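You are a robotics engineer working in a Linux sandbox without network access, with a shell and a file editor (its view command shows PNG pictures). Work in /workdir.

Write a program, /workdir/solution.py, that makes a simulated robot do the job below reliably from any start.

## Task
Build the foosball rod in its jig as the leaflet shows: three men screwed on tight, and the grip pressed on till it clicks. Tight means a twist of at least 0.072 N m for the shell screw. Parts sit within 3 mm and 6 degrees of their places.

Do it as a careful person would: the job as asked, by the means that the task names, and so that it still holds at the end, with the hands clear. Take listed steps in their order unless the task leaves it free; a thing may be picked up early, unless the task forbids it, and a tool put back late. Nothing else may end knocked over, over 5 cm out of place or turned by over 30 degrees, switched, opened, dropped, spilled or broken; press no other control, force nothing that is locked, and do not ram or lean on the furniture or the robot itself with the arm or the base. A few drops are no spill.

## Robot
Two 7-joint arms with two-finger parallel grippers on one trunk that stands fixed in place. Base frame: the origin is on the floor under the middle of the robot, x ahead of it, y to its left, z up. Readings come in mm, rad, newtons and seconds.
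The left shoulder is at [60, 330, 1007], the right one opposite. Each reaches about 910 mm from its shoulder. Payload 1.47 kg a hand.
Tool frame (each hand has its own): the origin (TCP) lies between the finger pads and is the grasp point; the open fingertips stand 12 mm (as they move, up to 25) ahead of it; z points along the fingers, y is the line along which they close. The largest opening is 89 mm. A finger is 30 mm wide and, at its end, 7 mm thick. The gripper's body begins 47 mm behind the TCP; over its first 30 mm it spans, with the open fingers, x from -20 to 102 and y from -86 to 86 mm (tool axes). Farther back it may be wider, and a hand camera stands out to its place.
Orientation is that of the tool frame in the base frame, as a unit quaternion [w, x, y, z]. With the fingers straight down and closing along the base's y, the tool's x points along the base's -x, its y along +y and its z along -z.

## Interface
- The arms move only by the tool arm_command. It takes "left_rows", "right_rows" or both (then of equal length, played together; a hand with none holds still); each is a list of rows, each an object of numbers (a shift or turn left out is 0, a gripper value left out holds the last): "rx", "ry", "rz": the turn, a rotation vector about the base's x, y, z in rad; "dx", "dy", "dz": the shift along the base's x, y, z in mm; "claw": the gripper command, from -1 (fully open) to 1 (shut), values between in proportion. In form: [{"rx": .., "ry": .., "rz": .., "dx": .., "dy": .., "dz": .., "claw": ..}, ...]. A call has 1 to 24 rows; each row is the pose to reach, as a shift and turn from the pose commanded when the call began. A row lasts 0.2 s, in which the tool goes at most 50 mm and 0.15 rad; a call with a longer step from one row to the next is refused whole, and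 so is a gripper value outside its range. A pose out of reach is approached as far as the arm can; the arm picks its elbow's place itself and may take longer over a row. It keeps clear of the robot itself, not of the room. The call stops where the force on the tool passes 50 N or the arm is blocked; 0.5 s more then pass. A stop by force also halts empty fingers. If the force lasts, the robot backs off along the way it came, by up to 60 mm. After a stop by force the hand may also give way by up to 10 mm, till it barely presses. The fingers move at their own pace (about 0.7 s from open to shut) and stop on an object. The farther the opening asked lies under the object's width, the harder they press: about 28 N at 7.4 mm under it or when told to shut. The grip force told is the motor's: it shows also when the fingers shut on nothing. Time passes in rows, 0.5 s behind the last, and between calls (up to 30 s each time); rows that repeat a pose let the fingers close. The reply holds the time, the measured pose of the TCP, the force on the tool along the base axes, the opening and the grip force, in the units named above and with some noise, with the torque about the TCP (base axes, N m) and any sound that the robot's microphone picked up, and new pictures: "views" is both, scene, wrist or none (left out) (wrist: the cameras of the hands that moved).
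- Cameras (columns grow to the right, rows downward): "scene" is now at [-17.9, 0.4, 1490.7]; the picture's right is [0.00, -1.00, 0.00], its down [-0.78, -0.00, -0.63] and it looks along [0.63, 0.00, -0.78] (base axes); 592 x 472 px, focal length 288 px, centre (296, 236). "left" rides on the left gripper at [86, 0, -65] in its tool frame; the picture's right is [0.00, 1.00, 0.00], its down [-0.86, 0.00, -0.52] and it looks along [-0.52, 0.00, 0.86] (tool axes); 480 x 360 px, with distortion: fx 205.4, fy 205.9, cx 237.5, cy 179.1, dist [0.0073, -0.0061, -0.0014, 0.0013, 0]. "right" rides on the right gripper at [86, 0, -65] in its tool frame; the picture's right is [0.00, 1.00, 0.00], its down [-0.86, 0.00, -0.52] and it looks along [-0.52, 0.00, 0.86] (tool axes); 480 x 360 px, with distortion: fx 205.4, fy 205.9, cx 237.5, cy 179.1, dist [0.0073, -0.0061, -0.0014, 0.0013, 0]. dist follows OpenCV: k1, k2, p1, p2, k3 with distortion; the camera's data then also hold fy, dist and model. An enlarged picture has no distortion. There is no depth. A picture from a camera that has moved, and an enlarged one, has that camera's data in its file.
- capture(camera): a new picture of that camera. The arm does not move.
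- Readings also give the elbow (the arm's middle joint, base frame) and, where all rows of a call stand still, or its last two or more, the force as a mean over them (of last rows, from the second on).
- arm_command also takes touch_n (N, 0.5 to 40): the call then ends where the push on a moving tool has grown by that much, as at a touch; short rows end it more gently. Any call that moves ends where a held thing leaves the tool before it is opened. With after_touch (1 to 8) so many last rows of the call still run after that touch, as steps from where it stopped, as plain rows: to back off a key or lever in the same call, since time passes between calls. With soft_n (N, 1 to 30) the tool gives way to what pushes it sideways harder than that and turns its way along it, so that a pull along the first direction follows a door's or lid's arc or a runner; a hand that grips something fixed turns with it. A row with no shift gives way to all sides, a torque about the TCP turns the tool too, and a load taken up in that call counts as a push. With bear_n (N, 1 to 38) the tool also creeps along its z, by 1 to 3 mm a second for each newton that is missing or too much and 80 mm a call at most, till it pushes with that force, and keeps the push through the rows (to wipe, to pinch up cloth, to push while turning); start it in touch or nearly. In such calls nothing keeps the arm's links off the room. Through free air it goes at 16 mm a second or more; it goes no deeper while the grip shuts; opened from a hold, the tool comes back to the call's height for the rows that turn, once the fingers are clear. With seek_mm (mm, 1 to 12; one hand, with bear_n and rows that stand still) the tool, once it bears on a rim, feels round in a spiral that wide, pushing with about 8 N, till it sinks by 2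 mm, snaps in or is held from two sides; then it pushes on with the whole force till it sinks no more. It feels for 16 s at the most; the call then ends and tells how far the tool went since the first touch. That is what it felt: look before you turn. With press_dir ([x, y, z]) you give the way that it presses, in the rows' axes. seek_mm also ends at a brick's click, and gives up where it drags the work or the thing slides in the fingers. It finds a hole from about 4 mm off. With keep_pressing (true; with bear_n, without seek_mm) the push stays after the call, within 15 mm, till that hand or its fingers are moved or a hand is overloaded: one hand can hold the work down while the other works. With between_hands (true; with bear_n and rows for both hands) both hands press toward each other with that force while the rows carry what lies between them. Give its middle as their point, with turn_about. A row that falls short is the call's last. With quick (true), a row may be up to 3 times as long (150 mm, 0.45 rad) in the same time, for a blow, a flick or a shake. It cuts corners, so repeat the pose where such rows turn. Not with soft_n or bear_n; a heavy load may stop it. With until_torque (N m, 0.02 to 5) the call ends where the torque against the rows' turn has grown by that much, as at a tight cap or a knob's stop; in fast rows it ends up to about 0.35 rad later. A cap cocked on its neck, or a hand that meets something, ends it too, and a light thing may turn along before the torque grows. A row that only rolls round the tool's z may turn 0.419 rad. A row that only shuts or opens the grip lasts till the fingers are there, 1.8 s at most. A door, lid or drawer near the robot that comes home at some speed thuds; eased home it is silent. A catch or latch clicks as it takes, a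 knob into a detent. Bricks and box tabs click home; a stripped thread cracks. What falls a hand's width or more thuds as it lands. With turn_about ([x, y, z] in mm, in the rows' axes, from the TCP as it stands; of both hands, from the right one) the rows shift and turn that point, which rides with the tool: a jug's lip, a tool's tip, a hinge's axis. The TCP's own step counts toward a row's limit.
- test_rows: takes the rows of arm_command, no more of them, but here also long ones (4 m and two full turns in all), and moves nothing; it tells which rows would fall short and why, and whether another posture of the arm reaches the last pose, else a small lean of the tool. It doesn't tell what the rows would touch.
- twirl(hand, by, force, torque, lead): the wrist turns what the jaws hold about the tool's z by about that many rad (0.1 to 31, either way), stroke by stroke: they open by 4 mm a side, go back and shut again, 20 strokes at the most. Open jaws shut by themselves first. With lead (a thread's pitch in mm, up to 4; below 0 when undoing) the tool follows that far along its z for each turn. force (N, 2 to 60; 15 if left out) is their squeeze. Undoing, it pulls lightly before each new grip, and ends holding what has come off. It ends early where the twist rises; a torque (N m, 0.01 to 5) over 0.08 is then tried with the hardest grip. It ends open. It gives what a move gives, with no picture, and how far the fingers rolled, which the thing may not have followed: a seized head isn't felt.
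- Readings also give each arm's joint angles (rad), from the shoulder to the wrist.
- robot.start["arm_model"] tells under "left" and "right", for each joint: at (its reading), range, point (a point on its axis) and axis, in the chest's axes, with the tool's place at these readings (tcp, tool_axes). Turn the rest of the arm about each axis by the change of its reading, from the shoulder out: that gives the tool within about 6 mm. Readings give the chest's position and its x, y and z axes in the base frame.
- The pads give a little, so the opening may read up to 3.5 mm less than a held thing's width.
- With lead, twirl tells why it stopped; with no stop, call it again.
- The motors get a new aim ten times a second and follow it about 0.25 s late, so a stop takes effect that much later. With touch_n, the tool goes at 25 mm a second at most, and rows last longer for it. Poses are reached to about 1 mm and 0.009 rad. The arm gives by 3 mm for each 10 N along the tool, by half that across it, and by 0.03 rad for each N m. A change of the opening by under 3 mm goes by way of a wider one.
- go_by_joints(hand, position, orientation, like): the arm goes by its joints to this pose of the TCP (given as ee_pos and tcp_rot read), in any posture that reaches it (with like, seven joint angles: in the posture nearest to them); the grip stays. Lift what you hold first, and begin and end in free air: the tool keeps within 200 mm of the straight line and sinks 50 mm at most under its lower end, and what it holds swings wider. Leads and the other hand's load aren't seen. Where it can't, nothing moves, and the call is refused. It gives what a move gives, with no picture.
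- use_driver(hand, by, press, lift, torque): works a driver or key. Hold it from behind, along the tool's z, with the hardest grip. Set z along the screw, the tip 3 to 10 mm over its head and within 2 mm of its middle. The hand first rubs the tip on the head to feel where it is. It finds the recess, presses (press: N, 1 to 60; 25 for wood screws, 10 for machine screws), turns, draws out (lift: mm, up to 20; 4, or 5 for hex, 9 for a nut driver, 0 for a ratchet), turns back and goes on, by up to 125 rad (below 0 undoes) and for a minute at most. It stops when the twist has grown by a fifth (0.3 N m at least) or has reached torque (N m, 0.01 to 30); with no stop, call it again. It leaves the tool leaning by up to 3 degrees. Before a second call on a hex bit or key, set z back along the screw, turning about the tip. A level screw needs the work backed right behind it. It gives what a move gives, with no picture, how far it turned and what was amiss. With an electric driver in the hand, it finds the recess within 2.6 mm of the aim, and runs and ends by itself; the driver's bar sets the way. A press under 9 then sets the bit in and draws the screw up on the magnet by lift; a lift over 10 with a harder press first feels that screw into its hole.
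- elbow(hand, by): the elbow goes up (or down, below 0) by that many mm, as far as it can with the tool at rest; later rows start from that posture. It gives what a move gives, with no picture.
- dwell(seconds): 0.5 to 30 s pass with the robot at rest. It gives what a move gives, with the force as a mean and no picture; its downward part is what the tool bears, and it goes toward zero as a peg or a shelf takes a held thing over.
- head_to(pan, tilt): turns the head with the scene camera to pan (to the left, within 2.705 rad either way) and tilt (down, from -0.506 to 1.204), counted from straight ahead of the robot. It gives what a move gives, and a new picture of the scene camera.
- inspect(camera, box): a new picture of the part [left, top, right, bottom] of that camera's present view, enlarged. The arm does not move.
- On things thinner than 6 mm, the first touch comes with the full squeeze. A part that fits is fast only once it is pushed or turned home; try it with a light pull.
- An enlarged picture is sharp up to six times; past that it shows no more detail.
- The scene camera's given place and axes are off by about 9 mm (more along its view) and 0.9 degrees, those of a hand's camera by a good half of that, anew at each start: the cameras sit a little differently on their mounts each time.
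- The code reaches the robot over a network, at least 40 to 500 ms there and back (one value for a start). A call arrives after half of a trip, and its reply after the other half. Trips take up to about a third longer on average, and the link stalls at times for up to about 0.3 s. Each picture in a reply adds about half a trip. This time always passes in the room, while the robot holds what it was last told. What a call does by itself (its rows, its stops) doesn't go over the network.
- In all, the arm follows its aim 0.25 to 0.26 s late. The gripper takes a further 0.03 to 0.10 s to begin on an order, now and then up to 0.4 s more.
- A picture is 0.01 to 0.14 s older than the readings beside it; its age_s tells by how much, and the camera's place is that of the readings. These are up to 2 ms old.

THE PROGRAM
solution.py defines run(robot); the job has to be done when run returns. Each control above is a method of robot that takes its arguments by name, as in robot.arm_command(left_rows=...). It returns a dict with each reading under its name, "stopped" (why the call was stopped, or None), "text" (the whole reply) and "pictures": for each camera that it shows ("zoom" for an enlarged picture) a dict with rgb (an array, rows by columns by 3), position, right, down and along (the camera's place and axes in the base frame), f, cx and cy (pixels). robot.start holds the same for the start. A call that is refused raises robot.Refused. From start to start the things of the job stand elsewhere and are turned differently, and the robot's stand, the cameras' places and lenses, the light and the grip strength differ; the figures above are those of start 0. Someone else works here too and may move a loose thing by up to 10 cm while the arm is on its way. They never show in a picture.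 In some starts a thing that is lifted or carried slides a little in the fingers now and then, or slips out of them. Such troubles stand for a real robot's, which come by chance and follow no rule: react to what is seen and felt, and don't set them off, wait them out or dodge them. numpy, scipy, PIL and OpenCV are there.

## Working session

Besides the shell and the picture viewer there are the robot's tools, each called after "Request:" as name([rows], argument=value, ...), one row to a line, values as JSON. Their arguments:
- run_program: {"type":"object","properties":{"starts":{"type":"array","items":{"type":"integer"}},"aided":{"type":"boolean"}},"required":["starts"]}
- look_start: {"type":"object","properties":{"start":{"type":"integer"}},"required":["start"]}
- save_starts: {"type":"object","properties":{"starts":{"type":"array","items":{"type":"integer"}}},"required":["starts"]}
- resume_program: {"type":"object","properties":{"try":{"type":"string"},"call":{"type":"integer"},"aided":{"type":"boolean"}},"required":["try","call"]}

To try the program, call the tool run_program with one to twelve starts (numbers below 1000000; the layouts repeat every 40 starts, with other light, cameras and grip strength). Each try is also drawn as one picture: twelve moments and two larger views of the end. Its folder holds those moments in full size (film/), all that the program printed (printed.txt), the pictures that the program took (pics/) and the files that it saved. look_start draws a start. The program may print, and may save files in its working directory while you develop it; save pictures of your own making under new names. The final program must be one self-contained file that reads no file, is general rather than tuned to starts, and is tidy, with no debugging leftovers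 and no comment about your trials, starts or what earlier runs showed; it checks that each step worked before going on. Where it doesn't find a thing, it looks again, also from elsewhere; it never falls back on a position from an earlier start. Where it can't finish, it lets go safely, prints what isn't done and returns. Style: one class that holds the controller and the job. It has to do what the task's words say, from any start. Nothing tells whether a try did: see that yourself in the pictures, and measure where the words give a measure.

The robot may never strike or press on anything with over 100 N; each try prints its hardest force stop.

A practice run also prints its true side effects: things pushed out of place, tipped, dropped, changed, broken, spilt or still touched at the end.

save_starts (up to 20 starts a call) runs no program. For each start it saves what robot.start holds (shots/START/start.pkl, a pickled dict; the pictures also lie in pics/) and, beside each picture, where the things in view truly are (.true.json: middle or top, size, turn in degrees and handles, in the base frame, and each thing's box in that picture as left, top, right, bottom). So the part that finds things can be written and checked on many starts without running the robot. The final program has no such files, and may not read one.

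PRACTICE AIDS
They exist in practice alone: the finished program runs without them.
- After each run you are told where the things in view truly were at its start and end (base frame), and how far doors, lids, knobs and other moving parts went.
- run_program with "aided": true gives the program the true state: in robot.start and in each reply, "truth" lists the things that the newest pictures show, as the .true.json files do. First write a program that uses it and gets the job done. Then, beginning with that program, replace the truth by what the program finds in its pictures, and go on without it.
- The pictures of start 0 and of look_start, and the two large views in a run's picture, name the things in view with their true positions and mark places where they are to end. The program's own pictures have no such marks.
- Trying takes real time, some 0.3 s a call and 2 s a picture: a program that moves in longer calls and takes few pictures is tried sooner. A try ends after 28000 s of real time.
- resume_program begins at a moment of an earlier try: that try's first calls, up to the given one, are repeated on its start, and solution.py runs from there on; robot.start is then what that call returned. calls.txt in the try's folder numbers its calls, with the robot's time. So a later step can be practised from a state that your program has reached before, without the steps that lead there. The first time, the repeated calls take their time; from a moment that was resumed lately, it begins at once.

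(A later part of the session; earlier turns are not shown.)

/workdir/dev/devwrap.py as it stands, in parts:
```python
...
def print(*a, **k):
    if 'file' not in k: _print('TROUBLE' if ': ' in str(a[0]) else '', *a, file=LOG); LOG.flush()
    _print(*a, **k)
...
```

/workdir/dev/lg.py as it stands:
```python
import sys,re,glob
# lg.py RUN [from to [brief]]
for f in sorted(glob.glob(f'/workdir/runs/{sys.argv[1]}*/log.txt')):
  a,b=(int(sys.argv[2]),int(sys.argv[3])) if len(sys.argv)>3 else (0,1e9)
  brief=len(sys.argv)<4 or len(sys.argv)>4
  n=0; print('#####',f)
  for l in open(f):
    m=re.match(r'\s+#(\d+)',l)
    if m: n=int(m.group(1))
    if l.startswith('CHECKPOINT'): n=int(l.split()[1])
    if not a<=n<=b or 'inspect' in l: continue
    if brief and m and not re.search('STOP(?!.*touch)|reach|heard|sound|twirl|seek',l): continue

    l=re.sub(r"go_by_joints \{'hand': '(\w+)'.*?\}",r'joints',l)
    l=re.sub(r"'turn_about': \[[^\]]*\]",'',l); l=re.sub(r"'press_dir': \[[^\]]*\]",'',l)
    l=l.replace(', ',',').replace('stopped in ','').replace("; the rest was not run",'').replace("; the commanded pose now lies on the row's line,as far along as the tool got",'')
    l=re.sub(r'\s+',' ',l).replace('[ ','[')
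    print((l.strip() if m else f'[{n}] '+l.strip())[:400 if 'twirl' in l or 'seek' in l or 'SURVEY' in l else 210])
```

View /workdir/dev/m.png

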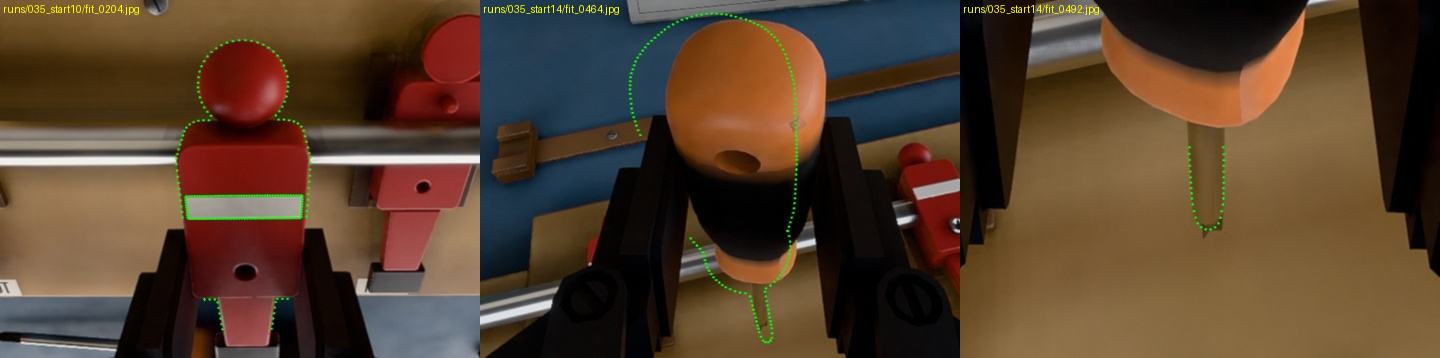

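```bash
cd /workdir; cat > dev/pk.py <<'E'
import sys,glob,re,collections
out=collections.defaultdict(list)
for f in sorted(glob.glob(f'/workdir/runs/{sys.argv[1]}*/log.txt')):
    n=0;m=0;kind=None;zs=[]
    for l in open(f):
        if l.startswith('PICK'): kind=l.split()[1]; n=m=0; zs=[]
        if "{'touch_n': 3}" in l and kind!='back': n+=1
        if "{'touch_n': 6}" in l: m+=1
        if "{'touch_n': 2.5}" in l and kind=='back': n+=1
        if l.startswith(('SLID','TUCKED')): out[kind].append(f"{n}{'+'*m}"+('/'+l.split()[2] if l[0]=='S' and kind=='front' else ''))
        if 'not slide' in l or 'not sink' in l: out[kind].append('FAIL')
for k,v in out.items(): print(k,' '.join(v))
E
python3 dev/pk.py 035; python3 dev/lg.py 035_start10 236 252 | cut -c1-130
```

```text
back 1 1 1 1 2 1 1 1 1 1 1 1 1 1 1 1 1 1 1 1 1 1 1 1 1 3 1 1 1 1 1 1 1 1 1 1
front FAIL 1/1.69 1/1.19 1/1.47 1/0.3 1/0.25 1/1.47 1/0.61 1/0.52 1+/0.11 1/1.23 1/0.32 1/1.63 1+/1.54 1/1.13 1/0.26 1/1.53 1/0.81 1/0.61 1/0.75 1/0.45 1/0.6 1+/1.29 1/1.42 1/1.15 1/0.73 1/1.67 1/0.64 1/0.21 1/0.46 2+/0.9 1/0.97 2++/2.34 1/1.39 1/1.65
screw 1 1 1 1 1 1 1 1 1 1 1 1 1 1 1 1 1 1 1 1 1 1 1 1 1 1 1 1 1
grip 1 1 1 1 1 1 1 1+ 1
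##### /workdir/runs/035_start10/log.txt
#236 t362 {'touch_n': 3} rx8 [617.8,-270.8,802.6] F[-1.3,0.4,1.4] T[0.0,-0.09,-0.01] w32.3 g27.9 q[-0.05,0.51,0.18,1.87,-0.13,0.76
#237 t364 rx1 [618.1,-270.6,804.3] F[-0.8,-0.9,-0.8] T[0.0,0.0,0.03] w32.3 g27.8
#238 t365 rx2 [618.1,-269.7,805.5] F[0.5,-0.3,0.2] T[0.01,0.03,-0.01] w32.3 g27.7
#239 t366 rx2 [618.1,-269.3,805.5] F[0.0,-1.3,-0.1] T[-0.02,-0.01,-0.03] w32.3 g27.7
#240 t367 {'touch_n': 3} rx8 [618.0,-269.0,805.4] F[0.0,-0.5,0.4] T[-0.03,-0.01,-0.03] w32.3 g27.9 q[-0.05,0.5,0.18,1.87,-0.13,0.7
#241 t368 rx1 [618.1,-269.0,805.5] F[-0.5,-1.4,-0.3] T[-0.04,0.02,-0.02] w32.3 g28.5
#242 t370 rx2 [618.1,-268.7,805.3] F[-0.6,-1.5,0.9] T[-0.07,-0.05,-0.08] w32.3 g28.1
#243 t371 rx2 [617.7,-268.3,803.9] F[0.5,-3.1,-1.3] T[-0.08,0.0,-0.12] w32.3 g27.9
#244 t372 rx2 [616.9,-268.1,804.2] F[1.4,-4.4,-0.3] T[-0.11,-0.01,-0.17] w32.3 g27.6
#245 t373 rx2 [616.9,-268.1,804.3] F[0.5,-3.3,-0.5] T[-0.15,0.0,-0.14] w32.3 g27.8
#246 t374 rx2 [616.6,-267.2,805.0] F[-0.1,-5.1,0.3] T[-0.14,0.04,-0.21] w32.3 g27.7
#247 t376 rx2 [616.6,-267.1,805.2] F[0.2,-4.7,-0.6] T[-0.14,0.0,-0.24] w32.3 g28.2
#248 t377 rx2 [617.0,-266.9,805.2] F[-0.1,-5.2,0.5] T[-0.23,0.01,-0.27] w32.3 g27.4
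#249 t378 rx2 [617.5,-267.0,805.3] F[-0.6,-6.7,-0.4] T[-0.2,0.01,-0.27] w32.3 g27.8
#250 t380 {'touch_n': 3} rx8 [617.8,-268.1,803.0] F[-0.8,-1.1,-0.4] T[-0.03,0.01,-0.05] w32.3 g27.5 q[-0.04,0.5,0.17,1.87,-0.13,0.
#251 t381 rx1 [617.6,-267.7,804.7] F[-0.6,-3.0,-0.5] T[-0.07,0.04,-0.11] w32.3 g27.9
#252 t382 rx2 [616.9,-266.9,806.5] F[-0.3,0.5,0.7] T[0.02,-0.09,0.01] w32.3 g27.6
```

```bash
cd /workdir; wc -l dev/p*.py; cat dev/p1_geo.py; cat dev/p2_models.py
```

```text
   325 dev/p1_geo.py
   429 dev/p2_models.py
   417 dev/p2_v1.py
   392 dev/p3_core.py
   339 dev/p3_old.py
   382 dev/p3_v1.py
   702 dev/p4_job.py
   255 dev/p4_old.py
   599 dev/p4_v1.py
    12 dev/pk.py
  3852 total
"""Builds the foosball rod: back shells, rod, front shells, screws, grip.

Lengths are in mm, angles in rad. A pose is a 4 x 4 matrix in the base frame.
"""
from functools import partial
from itertools import islice, product
from types import SimpleNamespace as Record

import cv2
import numpy as np
from scipy.optimize import least_squares
from scipy.spatial import ConvexHull, cKDTree
from scipy.spatial.transform import Rotation

# ------------------------------------------------------------------ geometry

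UP = np.array([0.0, 0.0, 1.0])


def turn(vector):
    return Rotation.from_rotvec(vector).as_matrix()


def turn_vector(matrix):
    return Rotation.from_matrix(matrix).as_rotvec()


def pose(position=(0, 0, 0), rotation=np.eye(3)):
    matrix = np.eye(4)
    matrix[:3, :3], matrix[:3, 3] = rotation, position
    return matrix


def flat(position, yaw):
    return pose(position, turn(UP * yaw))


def shifted(matrix, shift):
    return pose(matrix[:3, 3] + shift, matrix[:3, :3])


def inverse(matrix):
    return pose(-matrix[:3, :3].T @ matrix[:3, 3], matrix[:3, :3].T)


def apply(matrix, points):
    return np.asarray(points, float) @ matrix[:3, :3].T + matrix[:3, 3]


def yaw_of(matrix):
    return np.arctan2(matrix[1, 0], matrix[0, 0])


def unit(vector):
    return np.asarray(vector, float) / max(np.linalg.norm(vector), 1e-9)


def wrap(angle):
    return (angle + np.pi) % (2 * np.pi) - np.pi


def swing(a, b):
    """The smallest turn, as a vector, that takes direction a to direction b."""
    axis = np.cross(a, b)
    return unit(axis) * np.arctan2(np.linalg.norm(axis), np.dot(a, b))


def tool_axes(heading, lean=(0, 0, 0)):
    """Fingers down, the camera's side toward heading, then leaned by a turn."""
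    return turn(lean) @ turn(UP * heading) @ np.diag([1.0, -1.0, -1.0])


def heading_and_lean(rotation):
    lean = swing(-UP, rotation[:3, 2])
    return yaw_of(turn(-lean) @ rotation[:3, :3]), lean


def gap(a, b):
    """How far two poses lie apart; a turn counts as at an arm of 100 mm."""
    return np.linalg.norm(np.r_[a[:3, 3] - b[:3, 3], 100 * turn_vector(a[:3, :3] @ b[:3, :3].T)])


def corners(x, y, z):
    return np.array([(a, b, c) for a in x for b in y for c in z], float)


def ring(radius, count=16, phase=0.0):
    angles = phase + np.arange(count) * 2 * np.pi / count
    return radius * np.c_[np.cos(angles), np.sin(angles)]


def lathe(profile, count=16, phase=0.0):
    """Points of a body round the x axis, from pairs of (x, radius)."""
    return np.vstack([np.c_[np.full(count, x), ring(r, count, phase)] for x, r in profile])


# ------------------------------------------------------------------- cameras

def make_view(picture, mount_error=np.zeros(6)):
    """A picture with its camera, the camera's mounting error taken out."""
    axes = np.array([picture["right"], picture["down"], picture["along"]]).T
    axes = Rotation.from_matrix(axes).as_matrix()
    return Record(
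        picture=picture, rgb=picture["rgb"], hidden=[],
        position=np.array(picture["position"], float) + axes @ mount_error[:3],
        axes=axes @ turn(mount_error[3:]),
        f=np.array([picture["f"], picture.get("fy", picture["f"])]),
        centre=np.array([picture["cx"], picture["cy"]]) - 0.5,
        dist=np.array(picture.get("dist", np.zeros(5)), float))


def distortion(view, xy):
    k1, k2, p1, p2, _ = view.dist
    x, y = xy[..., 0], xy[..., 1]
    r2 = np.minimum(x * x + y * y, 3.0)
    radial = k1 * r2 + k2 * r2 * r2
    return np.stack([x * radial + 2 * p1 * x * y + p2 * (r2 + 2 * x * x),
                     y * radial + p1 * (r2 + 2 * y * y) + 2 * p2 * x * y], -1)


def project(view, points):
    local = (np.asarray(points, float) - view.position) @ view.axes
    xy = local[..., :2] / np.maximum(local[..., 2:], 1.0)
    if view.dist.any():
        xy = xy + distortion(view, xy)
    return xy * view.f + view.centre


def ray(view, pixel):
    seen = xy = (np.asarray(pixel, float) - view.centre) / view.f
    for _ in range(3):
        xy = seen - distortion(view, xy)
    return np.concatenate([xy, np.ones_like(xy[..., :1])], -1) @ view.axes.T


def at_height(view, pixel, z):
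    direction = ray(view, pixel)
    return view.position + direction * ((z - view.position[2]) / direction[..., 2:])


def in_picture(view, pixels, margin=2):
    size = np.array(view.rgb.shape[1::-1])
    return np.all((pixels >= margin) & (pixels <= size - 1 - margin), -1)


def pixels_per_mm(view, point):
    return view.f[0] / max((np.asarray(point) - view.position) @ view.axes[:, 2], 1.0)


def sample(image, pixels):
    pixels = np.clip(pixels, -1e4, 1e4).astype(np.float32)
    return cv2.remap(image, pixels[..., 0], pixels[..., 1], cv2.INTER_LINEAR,
                     borderMode=cv2.BORDER_REPLICATE)


def plan_grid(frame, half, step):
    """Points on a frame's xy plane: x grows with the columns, y with the rows."""
    x, y = (np.arange(-round(h / step), round(h / step) + 1) * step for h in half)
    x, y = np.meshgrid(x, y)
    return apply(frame, np.stack([x, y, np.zeros_like(x)], -1))


def plan_picture(views, grid):
    """The views' colours on a grid of points, and where any view sees them."""
    colours = np.zeros(grid.shape, np.float32)
    seen = np.zeros(grid.shape[:2], bool)
    for view in views:
        pixels = project(view, grid)
        shown = in_picture(view, pixels, 0) & ~seen
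        if view.hidden:
            shown &= sample(silhouette(view, view.hidden), pixels) == 0
        colours[shown] = sample(view.rgb, pixels)[shown]
        seen |= shown
    return colours, seen


def silhouette(view, bodies):
    """The pixels that convex bodies cover."""
    mask = np.zeros(view.rgb.shape[:2], np.uint8)
    for body in bodies:
        hull = cv2.convexHull(np.round(np.clip(project(view, body), -2e4, 2e4) * 8).astype(np.int32))
        cv2.fillConvexPoly(mask, hull, 255, shift=3)
    return mask


def redness(rgb):
    """High on the red plastic, also under glare; near zero on wood, steel and table."""
    rgb = rgb.astype(np.float32)
    return rgb[..., 0] - 2 * rgb[..., 1] + rgb[..., 2]


def colours_of(rgb):
    return 60 * np.log(rgb.astype(np.float32) + 30)


def whiteness(rgb):
    """High on steel and paper, low on all that is coloured or dark; on a logarithmic scale."""
    return 60 * np.log(rgb.min(-1).astype(np.float32) + 15)


def peak_offset(before, at, after):
    return 0.5 * (before - after) / np.minimum(before - 2 * at + after, -1e-6)


# --------------------------------------------------------------- outline fit

def edge_points(solid, pixels, spacing):
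    """Points along a closed chain of corners, with their outward normals."""
    points, normals = [], []
    middle = pixels.mean(0)
    for i in range(len(solid)):
        j = (i + 1) % len(solid)
        along = pixels[j] - pixels[i]
        length = np.linalg.norm(along)
        if length < 0.3 * spacing:
            continue
        normal = np.array([along[1], -along[0]]) / length
        normal *= np.sign(normal @ (pixels[i] - middle))
        count = int(min(max(1, round(length / spacing)), 80))
        share = (np.arange(count)[:, None] + 0.5) / count
        points.append(solid[i] + share * (solid[j] - solid[i]))
        normals.append(np.tile(normal, (count, 1)))
    if not points:
        return np.zeros((0, 3)), np.zeros((0, 2))
    return np.vstack(points), np.vstack(normals)


def depth_inside(hull, pixels):
    """How far each pixel lies inside a convex polygon (below 0 outside)."""
    along = np.roll(hull, -1, 0) - hull
    normals = np.c_[along[:, 1], -along[:, 0]]
    normals /= np.maximum(np.linalg.norm(normals, axis=1, keepdims=True), 1e-9)
    normals *= np.sign(((hull - hull.mean(0)) * normals).sum(1, keepdims=True))
    return ((hull * normals).sum(1) - pixels @ normals.T).min(1)


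def outline(view, model, place):
    """The model's visible border points (its own frame) and their normals in the picture."""
    scale = pixels_per_mm(view, place[:3, 3])
    spacing = max(model.spacing * scale, 2.0)
    hulls = []
    for part in model.parts + model.covers:
        pixels = project(view, apply(place, part))
        order = cv2.convexHull(pixels.astype(np.float32), returnPoints=False)[:, 0]
        hulls.append((part[order], pixels[order]))
    points, normals = [], []
    for i, (solid, hull) in enumerate(hulls[:len(model.parts)]):
        found, normal = edge_points(solid, hull, spacing)
        pixels = project(view, apply(place, found))
        keep = model.real(found)
        for j, (_, other) in enumerate(hulls):
            if j != i and len(other) > 2:
                keep &= depth_inside(other, pixels + normal * 0.8 * scale) < -0.3 * scale
        points.append(found[keep])
        normals.append(normal[keep])
    for mark in model.marks:
        if (view.position - apply(place, mark[0])) @ place[:3, 2] > 0:
            found, normal = edge_points(mark, project(view, apply(place, mark)), spacing / 2)
            points.append(found)
            normals.append(-normal)
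    points, normals = np.vstack(points), np.vstack(normals)
    pixels = project(view, apply(place, points))
    keep = in_picture(view, pixels, 3)
    if view.hidden and len(points):
        keep &= sample(silhouette(view, view.hidden), pixels[None])[0] == 0
    return points[keep], normals[keep]


def find_edges(image, pixels, normals, reach, least):
    """Along each normal: the offset of the steepest fall of the image, and whether it is clear."""
    steps = np.arange(-int(reach) - 2, int(reach) + 3, dtype=float)
    profiles = sample(image, pixels[:, None] + steps[None, :, None] * normals[:, None])
    fall = (profiles[:, :-2] - profiles[:, 2:]).reshape(len(pixels), len(steps) - 2, -1)
    fall = fall[..., 0] if fall.shape[2] == 1 else np.linalg.norm(fall, axis=2)
    steps = steps[1:-1]
    best = 1 + np.argmax((fall * (1 - 0.4 * np.abs(steps) / steps[-1]))[:, 1:-1], 1)
    before, at, after = (fall[np.arange(len(best)), best + k] for k in (-1, 0, 1))
    clear = (at > least) & (at >= 0.9 * np.maximum(before, after))
    return steps[best] + np.clip(peak_offset(before, at, after), -1, 1), clear


def fit_outline(views, model, guess, freedom, reaches=(4, 2, 1, 0.7)):
    """Fits a model's pose to its borders in the views.

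    freedom is the guess's uncertainty along and about the model's own axes.
    Gives the pose and the share of the border that was found where it belongs.
    """
    images = [cv2.GaussianBlur(model.channel(view.rgb), (0, 0), 1.0) for view in views]
    freedom, change = np.asarray(freedom, float), np.zeros(6)

    def placed(values):
        return guess @ pose(values[:3] * freedom[:3], turn(values[3:] * freedom[3:]))

    share = 0.0
    for reach in reaches:
        place, matches, total = placed(change), [], 0
        for view, image in zip(views, images):
            points, normals = outline(view, model, place)
            if not len(points):
                continue
            scale = pixels_per_mm(view, place[:3, 3])
            pixels = project(view, apply(place, points))
            offsets, clear = find_edges(image, pixels, normals, max(reach * scale, 2), model.contrast)
            targets = pixels + offsets[:, None] * normals
            matches.append((view, points[clear], normals[clear], targets[clear], scale))
            total += len(points)
        if sum(len(match[1]) for match in matches) < 10:
            return place, 0.0

        def misses(values):
            return np.concatenate([
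                ((project(view, apply(placed(values), points)) - targets) * normals).sum(1) / scale
                for view, points, normals, targets, scale in matches])

        for _ in range(4):
            miss = misses(change)
            slope = np.array([(misses(change + 1e-3 * e) - miss) / 1e-3 for e in np.eye(6)]).T
            weight = 1 / (1 + (miss / (0.25 * reach)) ** 2) / 0.4 ** 2
            change -= np.linalg.solve(slope.T @ (slope * weight[:, None]) + np.eye(6),
                                      slope.T @ (miss * weight) + change)
        grain = max(1 / match[4] for match in matches)
        share = np.sum(np.abs(misses(change)) < model.slack + 0.5 * grain) / total
    return placed(change), share


# ------------------------------------------------------- the jig and its parts
# The jig's frame: the origin is on the plate under the rod's axis, at the
# middle nest; x points from the men's feet to their heads, y to the rod's stop.

USUAL_HEIGHT = 760.0  # of the plate above the floor; only a first guess for the search
PLATE_THICK = 18.0
NESTS = (-190.0, 0.0, 190.0)
LABELS = np.array([(-87.0, y, 0.0) for y in NESTS])
LABEL_SIZE = (11.0, 26.0)
STOP_FACE = 451.4
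SHELL_THICK = 12.4
HOLE = np.array([-19.0, 0.0, SHELL_THICK])
NEST_CORNER = np.array([23.0, 16.0, -SHELL_THICK])  # the corner of a back shell that enters its nest first
NEST_TILT = np.array([-0.11, 0.065, 0.0])
PECKS = np.vstack([np.zeros((2, 2)), ring(1.4, 6), ring(2.7, 12)])  # where to try round the aim
ROD_LENGTH, ROD_RADIUS = 900.0, 8.0
ROD_ON_REST = np.array([121.0, 0.0, 2.0])
GRIP_LENGTH, GRIP_WIDTH, GRIP_DEPTH = 110.0, 31.0, 60.0
SCREW_LENGTH, HEAD_HEIGHT, HEAD_RADIUS, SHANK_RADIUS = 26.0, 4.0, 4.5, 2.5
TWIST = 0.13  # N m; well over the 0.072 that counts as tight
WIND_UP = 1.2  # N m for each rad that the hand gives while the screw stands still
TABLE = ((-213.0, 330.0), (-625.0, 625.0))
PLATE = ((-94.0, 56.0), (-245.0, 245.0))
FIXTURES = [  # x range, y range, top
    (*PLATE, 0.0),
    ((-25, 25), (245, 470), 0.0),
    ((-25, 25), (451, 470), 30.0),
    ((106, 136), (-284, 284), -10.0),
    ((100, 142), (256, 284), 6.0),
    ((100, 142), (-284, -256), 6.0),
    ((-164, -132), (72, 198), -4.0),
] + [((-36, 28), (y + a, y + b), 3.5) for y in NESTS for a, b in ((-23.5, -16.5), (16.5, 23.5))]
NAMES = {"back": "back shell", "front": "front shell", "rod": "rod", "screw": "screw", "grip": "grip",
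         "driver": "screwdriver"}
ATTEMPTS, SWEEPS = 5, 6


def half_man(side):
    """The convex pieces of a shell: torso, head, legs and the black foot.

    The origin is on the rod's axis, x points to the head, z from back to front.
    """
    rim = []
    for inset, z in ((0.0, 0.0), (0.0, SHELL_THICK - 0.5), (0.5, SHELL_THICK)):
        for x, y, radius, quarter in ((18.0, 11.05, 5.0, 0), (-27.0, 13.05, 3.0, 1)):
            for angle in (quarter + np.linspace(0, 1, 4)) * np.pi / 2:
                a, b = x + (radius - inset) * np.cos(angle), y + (radius - inset) * np.sin(angle)
                rim += [(a, b, z), (a, -b, z)]
    head = np.vstack([np.c_[ring(11.1 * np.cos(a), 24) + (32.4, 0), np.full(24, 10.5 * np.sin(a))]
                      for a in np.linspace(0, 1.4, 7)])
    legs = np.vstack([corners([-30], (-10.1, 10.1), (0, 5.3)), corners([-62], (-7.6, 7.6), (0, 5.3))])
< truncated lines 389-494 >
...opening, [0, 16, 32, 45, 60, 75, 89], [24.6, 25.3, 24.8, 23.7, 21.3, 17.5, 12.4])


def finger_boxes(opening):
    """Low and high corners of the boxes that hold the fingers, in the tool's frame."""
    tip, inner = finger_reach(opening), opening / 2
    boxes = []
    for width, thick, start, end in ((15, 7, 0, 38), (9, 13, 8, 38), (12, 24, 34, 75)):
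        for side in (-1, 1):
            y = sorted((side * inner, side * (inner + thick)))
            boxes.append(((-width, y[0], tip - end), (width, y[1], tip - start)))
    return np.array(boxes, float)


def hand_boxes(opening):
    body = [((-22, -60, -80), (22, 60, -40)), ((-45, -45, -260), (45, 45, -75)),
            ((20, -45, -110), (110, 45, -47))]
    return np.concatenate([finger_boxes(opening), body])


def box_corners(box):
    return corners(*np.transpose(box))


def box_clearance(boxes, points):
    """The least distance from the points to the boxes; below 0 where one is inside."""
    if not len(points):
        return 99.0
    beyond = np.maximum(boxes[:, None, 0] - points, points - boxes[:, None, 1])
    return float((np.linalg.norm(np.maximum(beyond, 0), axis=2) + np.minimum(beyond.max(2), 0)).min())


# ---------------------------------------------------------------- recognition

def find_label(view, frame, window, step):
    """The pixel at the middle of the FOOT label that lies near the frame's origin, or None."""
    half = np.array(LABEL_SIZE) / 2
    size, rim = np.round(2 * half[::-1] / step).astype(int), int(round(1.5 / step))
    pattern = np.zeros(size + 2 * rim, np.float32)
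    pattern[rim:-rim, rim:-rim] = 1
    matches = []
    for height in np.arange(-(window // 8), window // 8 + 1) * 6:
        grid = plan_grid(shifted(frame, UP * height), half + window + 3, step)
        colours, seen = plan_picture([view], grid)
        white = cv2.morphologyEx(colours.min(2), cv2.MORPH_CLOSE, np.ones((rim * 3 // 4 * 2 + 1,) * 2, np.uint8))
        _, score, _, (column, row) = cv2.minMaxLoc(cv2.matchTemplate(white, pattern, cv2.TM_CCOEFF_NORMED))
        if seen[row:row + pattern.shape[0], column:column + pattern.shape[1]].all():
            matches.append((score, grid[0, 0], white, column + rim, row + rim))
    if not matches or max(match[0] for match in matches) < 0.65:
        return None
    _, origin, white, column, row = max(matches, key=lambda match: match[0])

    def edge(profile, guess):
        """Where the profile falls fastest near the guess."""
        fall = -np.gradient(cv2.GaussianBlur(profile[None], (0, 0), 1.0)[0])
        low = max(guess - rim + 1, 1)
        k = low + int(np.argmax(fall[low:min(guess + rim - 1, len(fall) - 1)]))
        return step * (k + np.clip(peak_offset(*fall[k - 1:k + 2]), -1, 1))

    # The label's near edge is not used: the plate's bright rim runs beside it.
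    x = edge(white[row + rim // 2:row + size[0] - rim // 2].mean(0), column + size[1]) - half[0]
    along = white[:, column + rim:column + size[1] - rim].mean(1)
    first, last = edge(-along, row), edge(along, row + size[0])
    if abs(last - first - LABEL_SIZE[1]) > 1.0 + 1.5 / pixels_per_mm(view, frame[:3, 3]):
        return None
    return project(view, origin + frame[:3, :3] @ (x, (first + last) / 2, 0))


def turned_patterns(pattern, count, span=2 * np.pi):
    """A square pattern turned about its middle, with each turn's angle."""
    middle = (pattern.shape[0] - 1) / 2
    for angle in (np.arange(count) - count // 2) * span / count:
        matrix = cv2.getRotationMatrix2D((middle, middle), -np.degrees(angle), 1.0)
        yield angle, cv2.warpAffine(pattern, matrix, pattern.shape)


def best_matches(image, pattern, count, span=2 * np.pi):
    """For each pixel the best score of the turned pattern there, and that turn."""
    best, angles = np.full(image.shape, -np.inf, np.float32), np.zeros(image.shape)
    for angle, turned in turned_patterns(pattern, count, span):
        score = cv2.filter2D(image, -1, turned, borderType=cv2.BORDER_CONSTANT)
        angles[score > best] = angle
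        best = np.maximum(best, score)
    return best, angles


def footprint(parts, radius, step, margin, holes=()):
    """A pattern that sums to 1 on the parts' plan and counts a margin round it against it."""
    size = int(radius / step)
    mask = np.zeros((2 * size + 1, 2 * size + 1), np.uint8)
    for value, bodies in ((1, parts), (0, holes)):
        for body in bodies:
            hull = cv2.convexHull(np.round((body[:, :2] / step + size) * 16).astype(np.int32))
            cv2.fillConvexPoly(mask, hull, value, shift=4)
    around = cv2.dilate(mask, np.ones((3, 3), np.uint8), iterations=round(margin / step)) - mask
    return (mask / mask.sum() - 0.5 * around / around.sum()).astype(np.float32)


def find_jig(view, height):
    """A first pose of the jig, from its wooden outline in the scene picture."""
    step = 4.0
    grid = plan_grid(flat((650, 0, height), 0), (500, 900), step)
    colours, _ = plan_picture([view], grid)
    red, green, blue = np.moveaxis(colours, 2, 0)
    wood = ((green > 1.25 * blue) & (red > green) & (red < 1.7 * green) & (green > 50)).astype(np.float32)
    pattern = footprint([corners(x, y, [0]) for x, y, _ in FIXTURES[:2]], 500, step, 16)
    score, angles = best_matches(wood, pattern, 41, 1.2)
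    best = np.unravel_index(np.argmax(score), score.shape)
    return flat(grid[best], angles[best]) if score[best] > 0.45 else None


def has_stripe(views, place):
    points = apply(place, corners((3, 4.5, 6), np.linspace(-10, 10, 6), [SHELL_THICK]))
    beside = apply(place, corners((-9, -6), np.linspace(-10, 10, 6), [SHELL_THICK]))
    stripe, seen = plan_picture(views, points[None])
    face, face_seen = plan_picture(views, beside[None])
    if not (seen.any() and face_seen.any()):
        return False
    return bool(np.median(stripe[seen][:, 1]) > 1.2 * np.median(face[face_seen][:, 1]) + 15
                and np.median(redness(stripe)[seen]) < 0.5 * np.median(redness(face)[face_seen]))


def find_red_parts(views, frame, half, support):
    """The shells and grips that lie round a frame's origin; support gives the height under a point."""
    step = 2.0
    grid = plan_grid(shifted(frame, UP * 8), half, step)
    colours, _ = plan_picture(views, grid)
    red = np.clip((redness(colours) - 15) / 25, 0, 1) * (colours[..., 1] - colours[..., 2] < 0.22 * colours[..., 0])
    red = red.astype(np.float32)
    guesses = []
    for shape, parts in (("shell", BACK[:3]), ("grip", [GRIP])):
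        score, angles = best_matches(red, footprint(parts, 76, step, 8), 36)
        peaks = (score > 0.5) & (score == cv2.dilate(score, np.ones((9, 9), np.uint8)))
        guesses += [(score[i], shape, grid[i], angles[i] + yaw_of(frame)) for i in zip(*np.nonzero(peaks))]
    found = []
    for _, shape, point, yaw in sorted(guesses, key=lambda guess: -guess[0])[:40]:
        body = apply(flat(point, yaw), (-5, 0, 0))
        if any(thing.share > 0.8 and thing.tree.query(body)[0] < 14 for thing in found):
            continue
        showing = [view for view in views if in_picture(view, project(view, point), -20)]
        for kind in ("grip",) if shape == "grip" else ("back", "front"):
            z = support(point) + RESTING_HEIGHT[kind]
            middle = z + (SHELL_THICK / 2 - RESTING_HEIGHT[kind]) * (shape == "shell")
            start = at_height(showing[0], project(showing[0], point), middle) if showing else point
            place, share = fit_outline(showing, MODELS[kind], flat((*start[:2], z), yaw),
                                       (10, 10, 0.1, 0.001, 0.001, 0.2), (7, 4, 2, 1))
            if share > 0.5 and (kind == "grip" or has_stripe(showing, flat(
                    (*place[:2, 3], support(point)), yaw_of(place))) == (kind == "front")):
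                found.append(Record(kind=kind, pose=place, share=share, tree=cKDTree(apply(place, CLOUDS[kind]))))
    things = []
    for thing in sorted(found, key=lambda thing: -thing.share):
        core = apply(thing.pose, [(x, 0, 0) for x in (-40, -20, 0, 20)])
        if all(np.sum(other.tree.query(core)[0] < 16) < 2 for other in things):
            things.append(thing)
    return [Record(kind=thing.kind, pose=thing.pose, share=thing.share, done=False) for thing in things]


def bore_contrast(view, end):
    """How much darker a grip's end is within than at its rim: near 0 on the closed end, 0.2 or more on the bore."""
    red = cv2.GaussianBlur(np.log(view.rgb[..., 0] + 10.0), (0, 0), 1.5)
    rim, core = (sample(red, project(view, apply(end, lathe([(0, radius) for radius in radii], 24)))[None])
                 for radii in ((10.8, 12), (2, 4, 6)))
    return np.median(rim) - np.percentile(core, 20)


def bodies_of(kind, place):
    return [apply(place, body) for body in BODIES[kind]]


def fit_screw(view, blob, floor):
    """The pose of a standing or lying screw that covers a patch of pixels best, and how well."""
    pixels = np.argwhere(blob)[:, ::-1]
    points = at_height(view, pixels, floor + 3)
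    axis = np.linalg.svd(points - points.mean(0), full_matrices=False)[2][0]
    guesses = [(pose(at_height(view, pixels.mean(0), floor + 16) - UP * 16, STANDING),
                (0.01, 1.5, 1.5, 0.001, 0.001, 0.001), 0.08)]
    for way in (axis, -axis):
        lying = flat(points.mean(0) - 14.5 * way - UP * 0.5, np.arctan2(way[1], way[0])) @ LYING
        guesses.append((lying, (2, 2, 0.01, 0.001, 0.001, 0.15), 0.0))
    fits = []
    for guess, freedom, bonus in guesses:
        place, _ = fit_outline([view], MODELS["far screw"], guess, freedom, (1.5, 1))
        cover = silhouette(view, bodies_of("screw", place)) > 0
        fits.append((place, np.sum(cover & blob) / np.sum(cover | blob) + bonus))
    return max(fits, key=lambda fit: fit[1])


def find_screws(views, frame, half, support, known):
    """The screws round a frame's origin, the likeliest first; known are the bodies of other things."""
    found = []
    for view in views:
        scale = pixels_per_mm(view, at_height(view, np.array(view.rgb.shape[1::-1]) / 2, frame[2, 3]))
        white = cv2.GaussianBlur(whiteness(view.rgb), (0, 0), 0.5 * scale)
        wide, narrow = (cv2.getStructuringElement(cv2.MORPH_ELLIPSE, (round(radius * scale) * 2 + 1,) * 2)
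                        for radius in (7, 2))
        relief = cv2.morphologyEx(cv2.morphologyEx(white, cv2.MORPH_CLOSE, narrow), cv2.MORPH_TOPHAT, wide)
        bright = (relief > np.maximum(22, 0.5 * cv2.dilate(relief, narrow))).astype(np.uint8)
        bright[silhouette(view, view.hidden + known) > 0] = 0
        _, labels, stats, middles = cv2.connectedComponentsWithStats(bright)
        areas = stats[:, cv2.CC_STAT_AREA] / scale ** 2
        for label in np.nonzero((areas > 30) & (areas < 320))[0]:
            point, blob = at_height(view, middles[label], frame[2, 3] + 10), labels == label
            if np.any(np.abs(apply(inverse(frame), point)[:2]) > half):
                continue
            mask = blob.astype(np.uint8)
            around = cv2.dilate(mask, wide) > cv2.dilate(mask, narrow)
            red, _, blue = view.rgb[blob].mean(0)
            if red < 1.6 * blue and np.percentile(white[around], 80) < np.median(white[blob]) - 25:
                place, share = fit_screw(view, blob, support(point))
                if share > 0.45:
                    found.append(Record(kind="screw", pose=place, share=share, done=False))
    screws = []
    for screw in sorted(found, key=lambda screw: -screw.share):
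        if all(np.linalg.norm(middle_of(screw) - middle_of(other)) > 9 for other in screws):
            screws.append(screw)
    return screws


def off_table(views, grid, size):
    """Where a patch of at least this many cells lacks the table's tint."""
    colours, seen = plan_picture(views, grid)
    tint = np.log((colours[..., 2] + 8) / (colours[..., 0] + 8))
    odd = seen & (tint < 0.4 * np.percentile(tint[seen], 70))
    return cv2.morphologyEx(odd.astype(np.uint8), cv2.MORPH_OPEN, np.ones((size, size), np.uint8)) > 0


def find_leaflet(views, table):
    """The pose of the leaflet's stand behind the rod's rest, from its lower edge, or None."""
    grid = plan_grid(table @ pose((246, 0, 0)), (84, 450), 3.0)
    paper = off_table(views, grid, 7)
    rows = max(np.split(np.arange(len(paper)), np.nonzero(paper.sum(1) < 8)[0]), key=len)[1:]
    if len(rows) < 100:
        return None
    edge = apply(inverse(table), grid[rows, paper[rows].argmax(1)])
    inner = edge[len(edge) // 5:-len(edge) // 5]
    slope, offset = np.polyfit(inner[:, 1], inner[:, 0], 1)
    along = edge[edge[:, 0] < offset + slope * edge[:, 1] + 12, 1]
    half = LEAFLET[:, 1].max() / np.hypot(1, slope)
    y = along.max() - half if slope > 0 else along.min() + half
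    return table @ flat((offset + slope * y, y, 0), -np.arctan(slope))


def find_drivers(views, frame, half, support):
    """The screwdriver, told by its handle's orange ends and dark middle; a list of one or none."""
    step, turns = 3.0, 72
    grid = plan_grid(shifted(frame, UP * 20), half, step)
    colours, seen = plan_picture(views, grid)
    red, green, blue = np.moveaxis(colours, 2, 0)
    orange = (red > 1.55 * green) & (red > 2 * blue) & (green - blue > 0.12 * red)
    dark = off_table(views, grid, 1) & (colours.max(2) < np.median(colours.max(2)[seen])) & (red < 1.7 * blue)
    ends, middle = ([corners(x, (-y, y), [0]) for x, y in spans]
                    for spans in ([((-49, -35), 13), ((27, 49), 12)], [((-31, 22), 14)]))
    scores = np.array([[cv2.filter2D(mask.astype(np.float32), -1, turned)
                        for _, turned in turned_patterns(footprint(parts, 63, step, 9), turns)]
                       for mask, parts in ((orange, ends), (dark, middle))])
    score = np.sqrt(np.maximum(scores, 0).prod(0))
    index, row, column = np.unravel_index(np.argmax(score), score.shape)
    point, yaw = grid[row, column], 2 * np.pi * index / turns + yaw_of(frame)
    fits = [fit_outline(views, MODELS["driver"],
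                        flat((*point[:2], support(point) + RESTING_HEIGHT["driver"]), way) @ pose((51, 0, 0)) @ TIP_DOWN,
                        (8, 8, 0.1, 0.001, 0.001, 0.1), (8, 4, 2, 1)) for way in (yaw, yaw + np.pi)]
    place, share = max(fits, key=lambda fit: fit[1])
    return [Record(kind="driver", pose=place, share=share, done=False)] if score.max() > 0.25 and share > 0.5 else []


def find_clutter(views, table, known):
    """Points of whatever else lies on the table."""
    height = 32.0
    grid = plan_grid(table @ pose((*np.mean(TABLE, 1), height / 2)), np.ptp(TABLE, axis=1) / 2 - 12, 3.0)
    margin = corners((-5, 5), (-5, 5), [0])
    grown = [(body[:, None] + margin).reshape(-1, 3) for body in known]
    points = grid[off_table([Record(**{**vars(view), "hidden": grown}) for view in views], grid, 4)]
    return np.vstack([points + UP * z for z in (-height / 4, height / 8, height / 2)])
```

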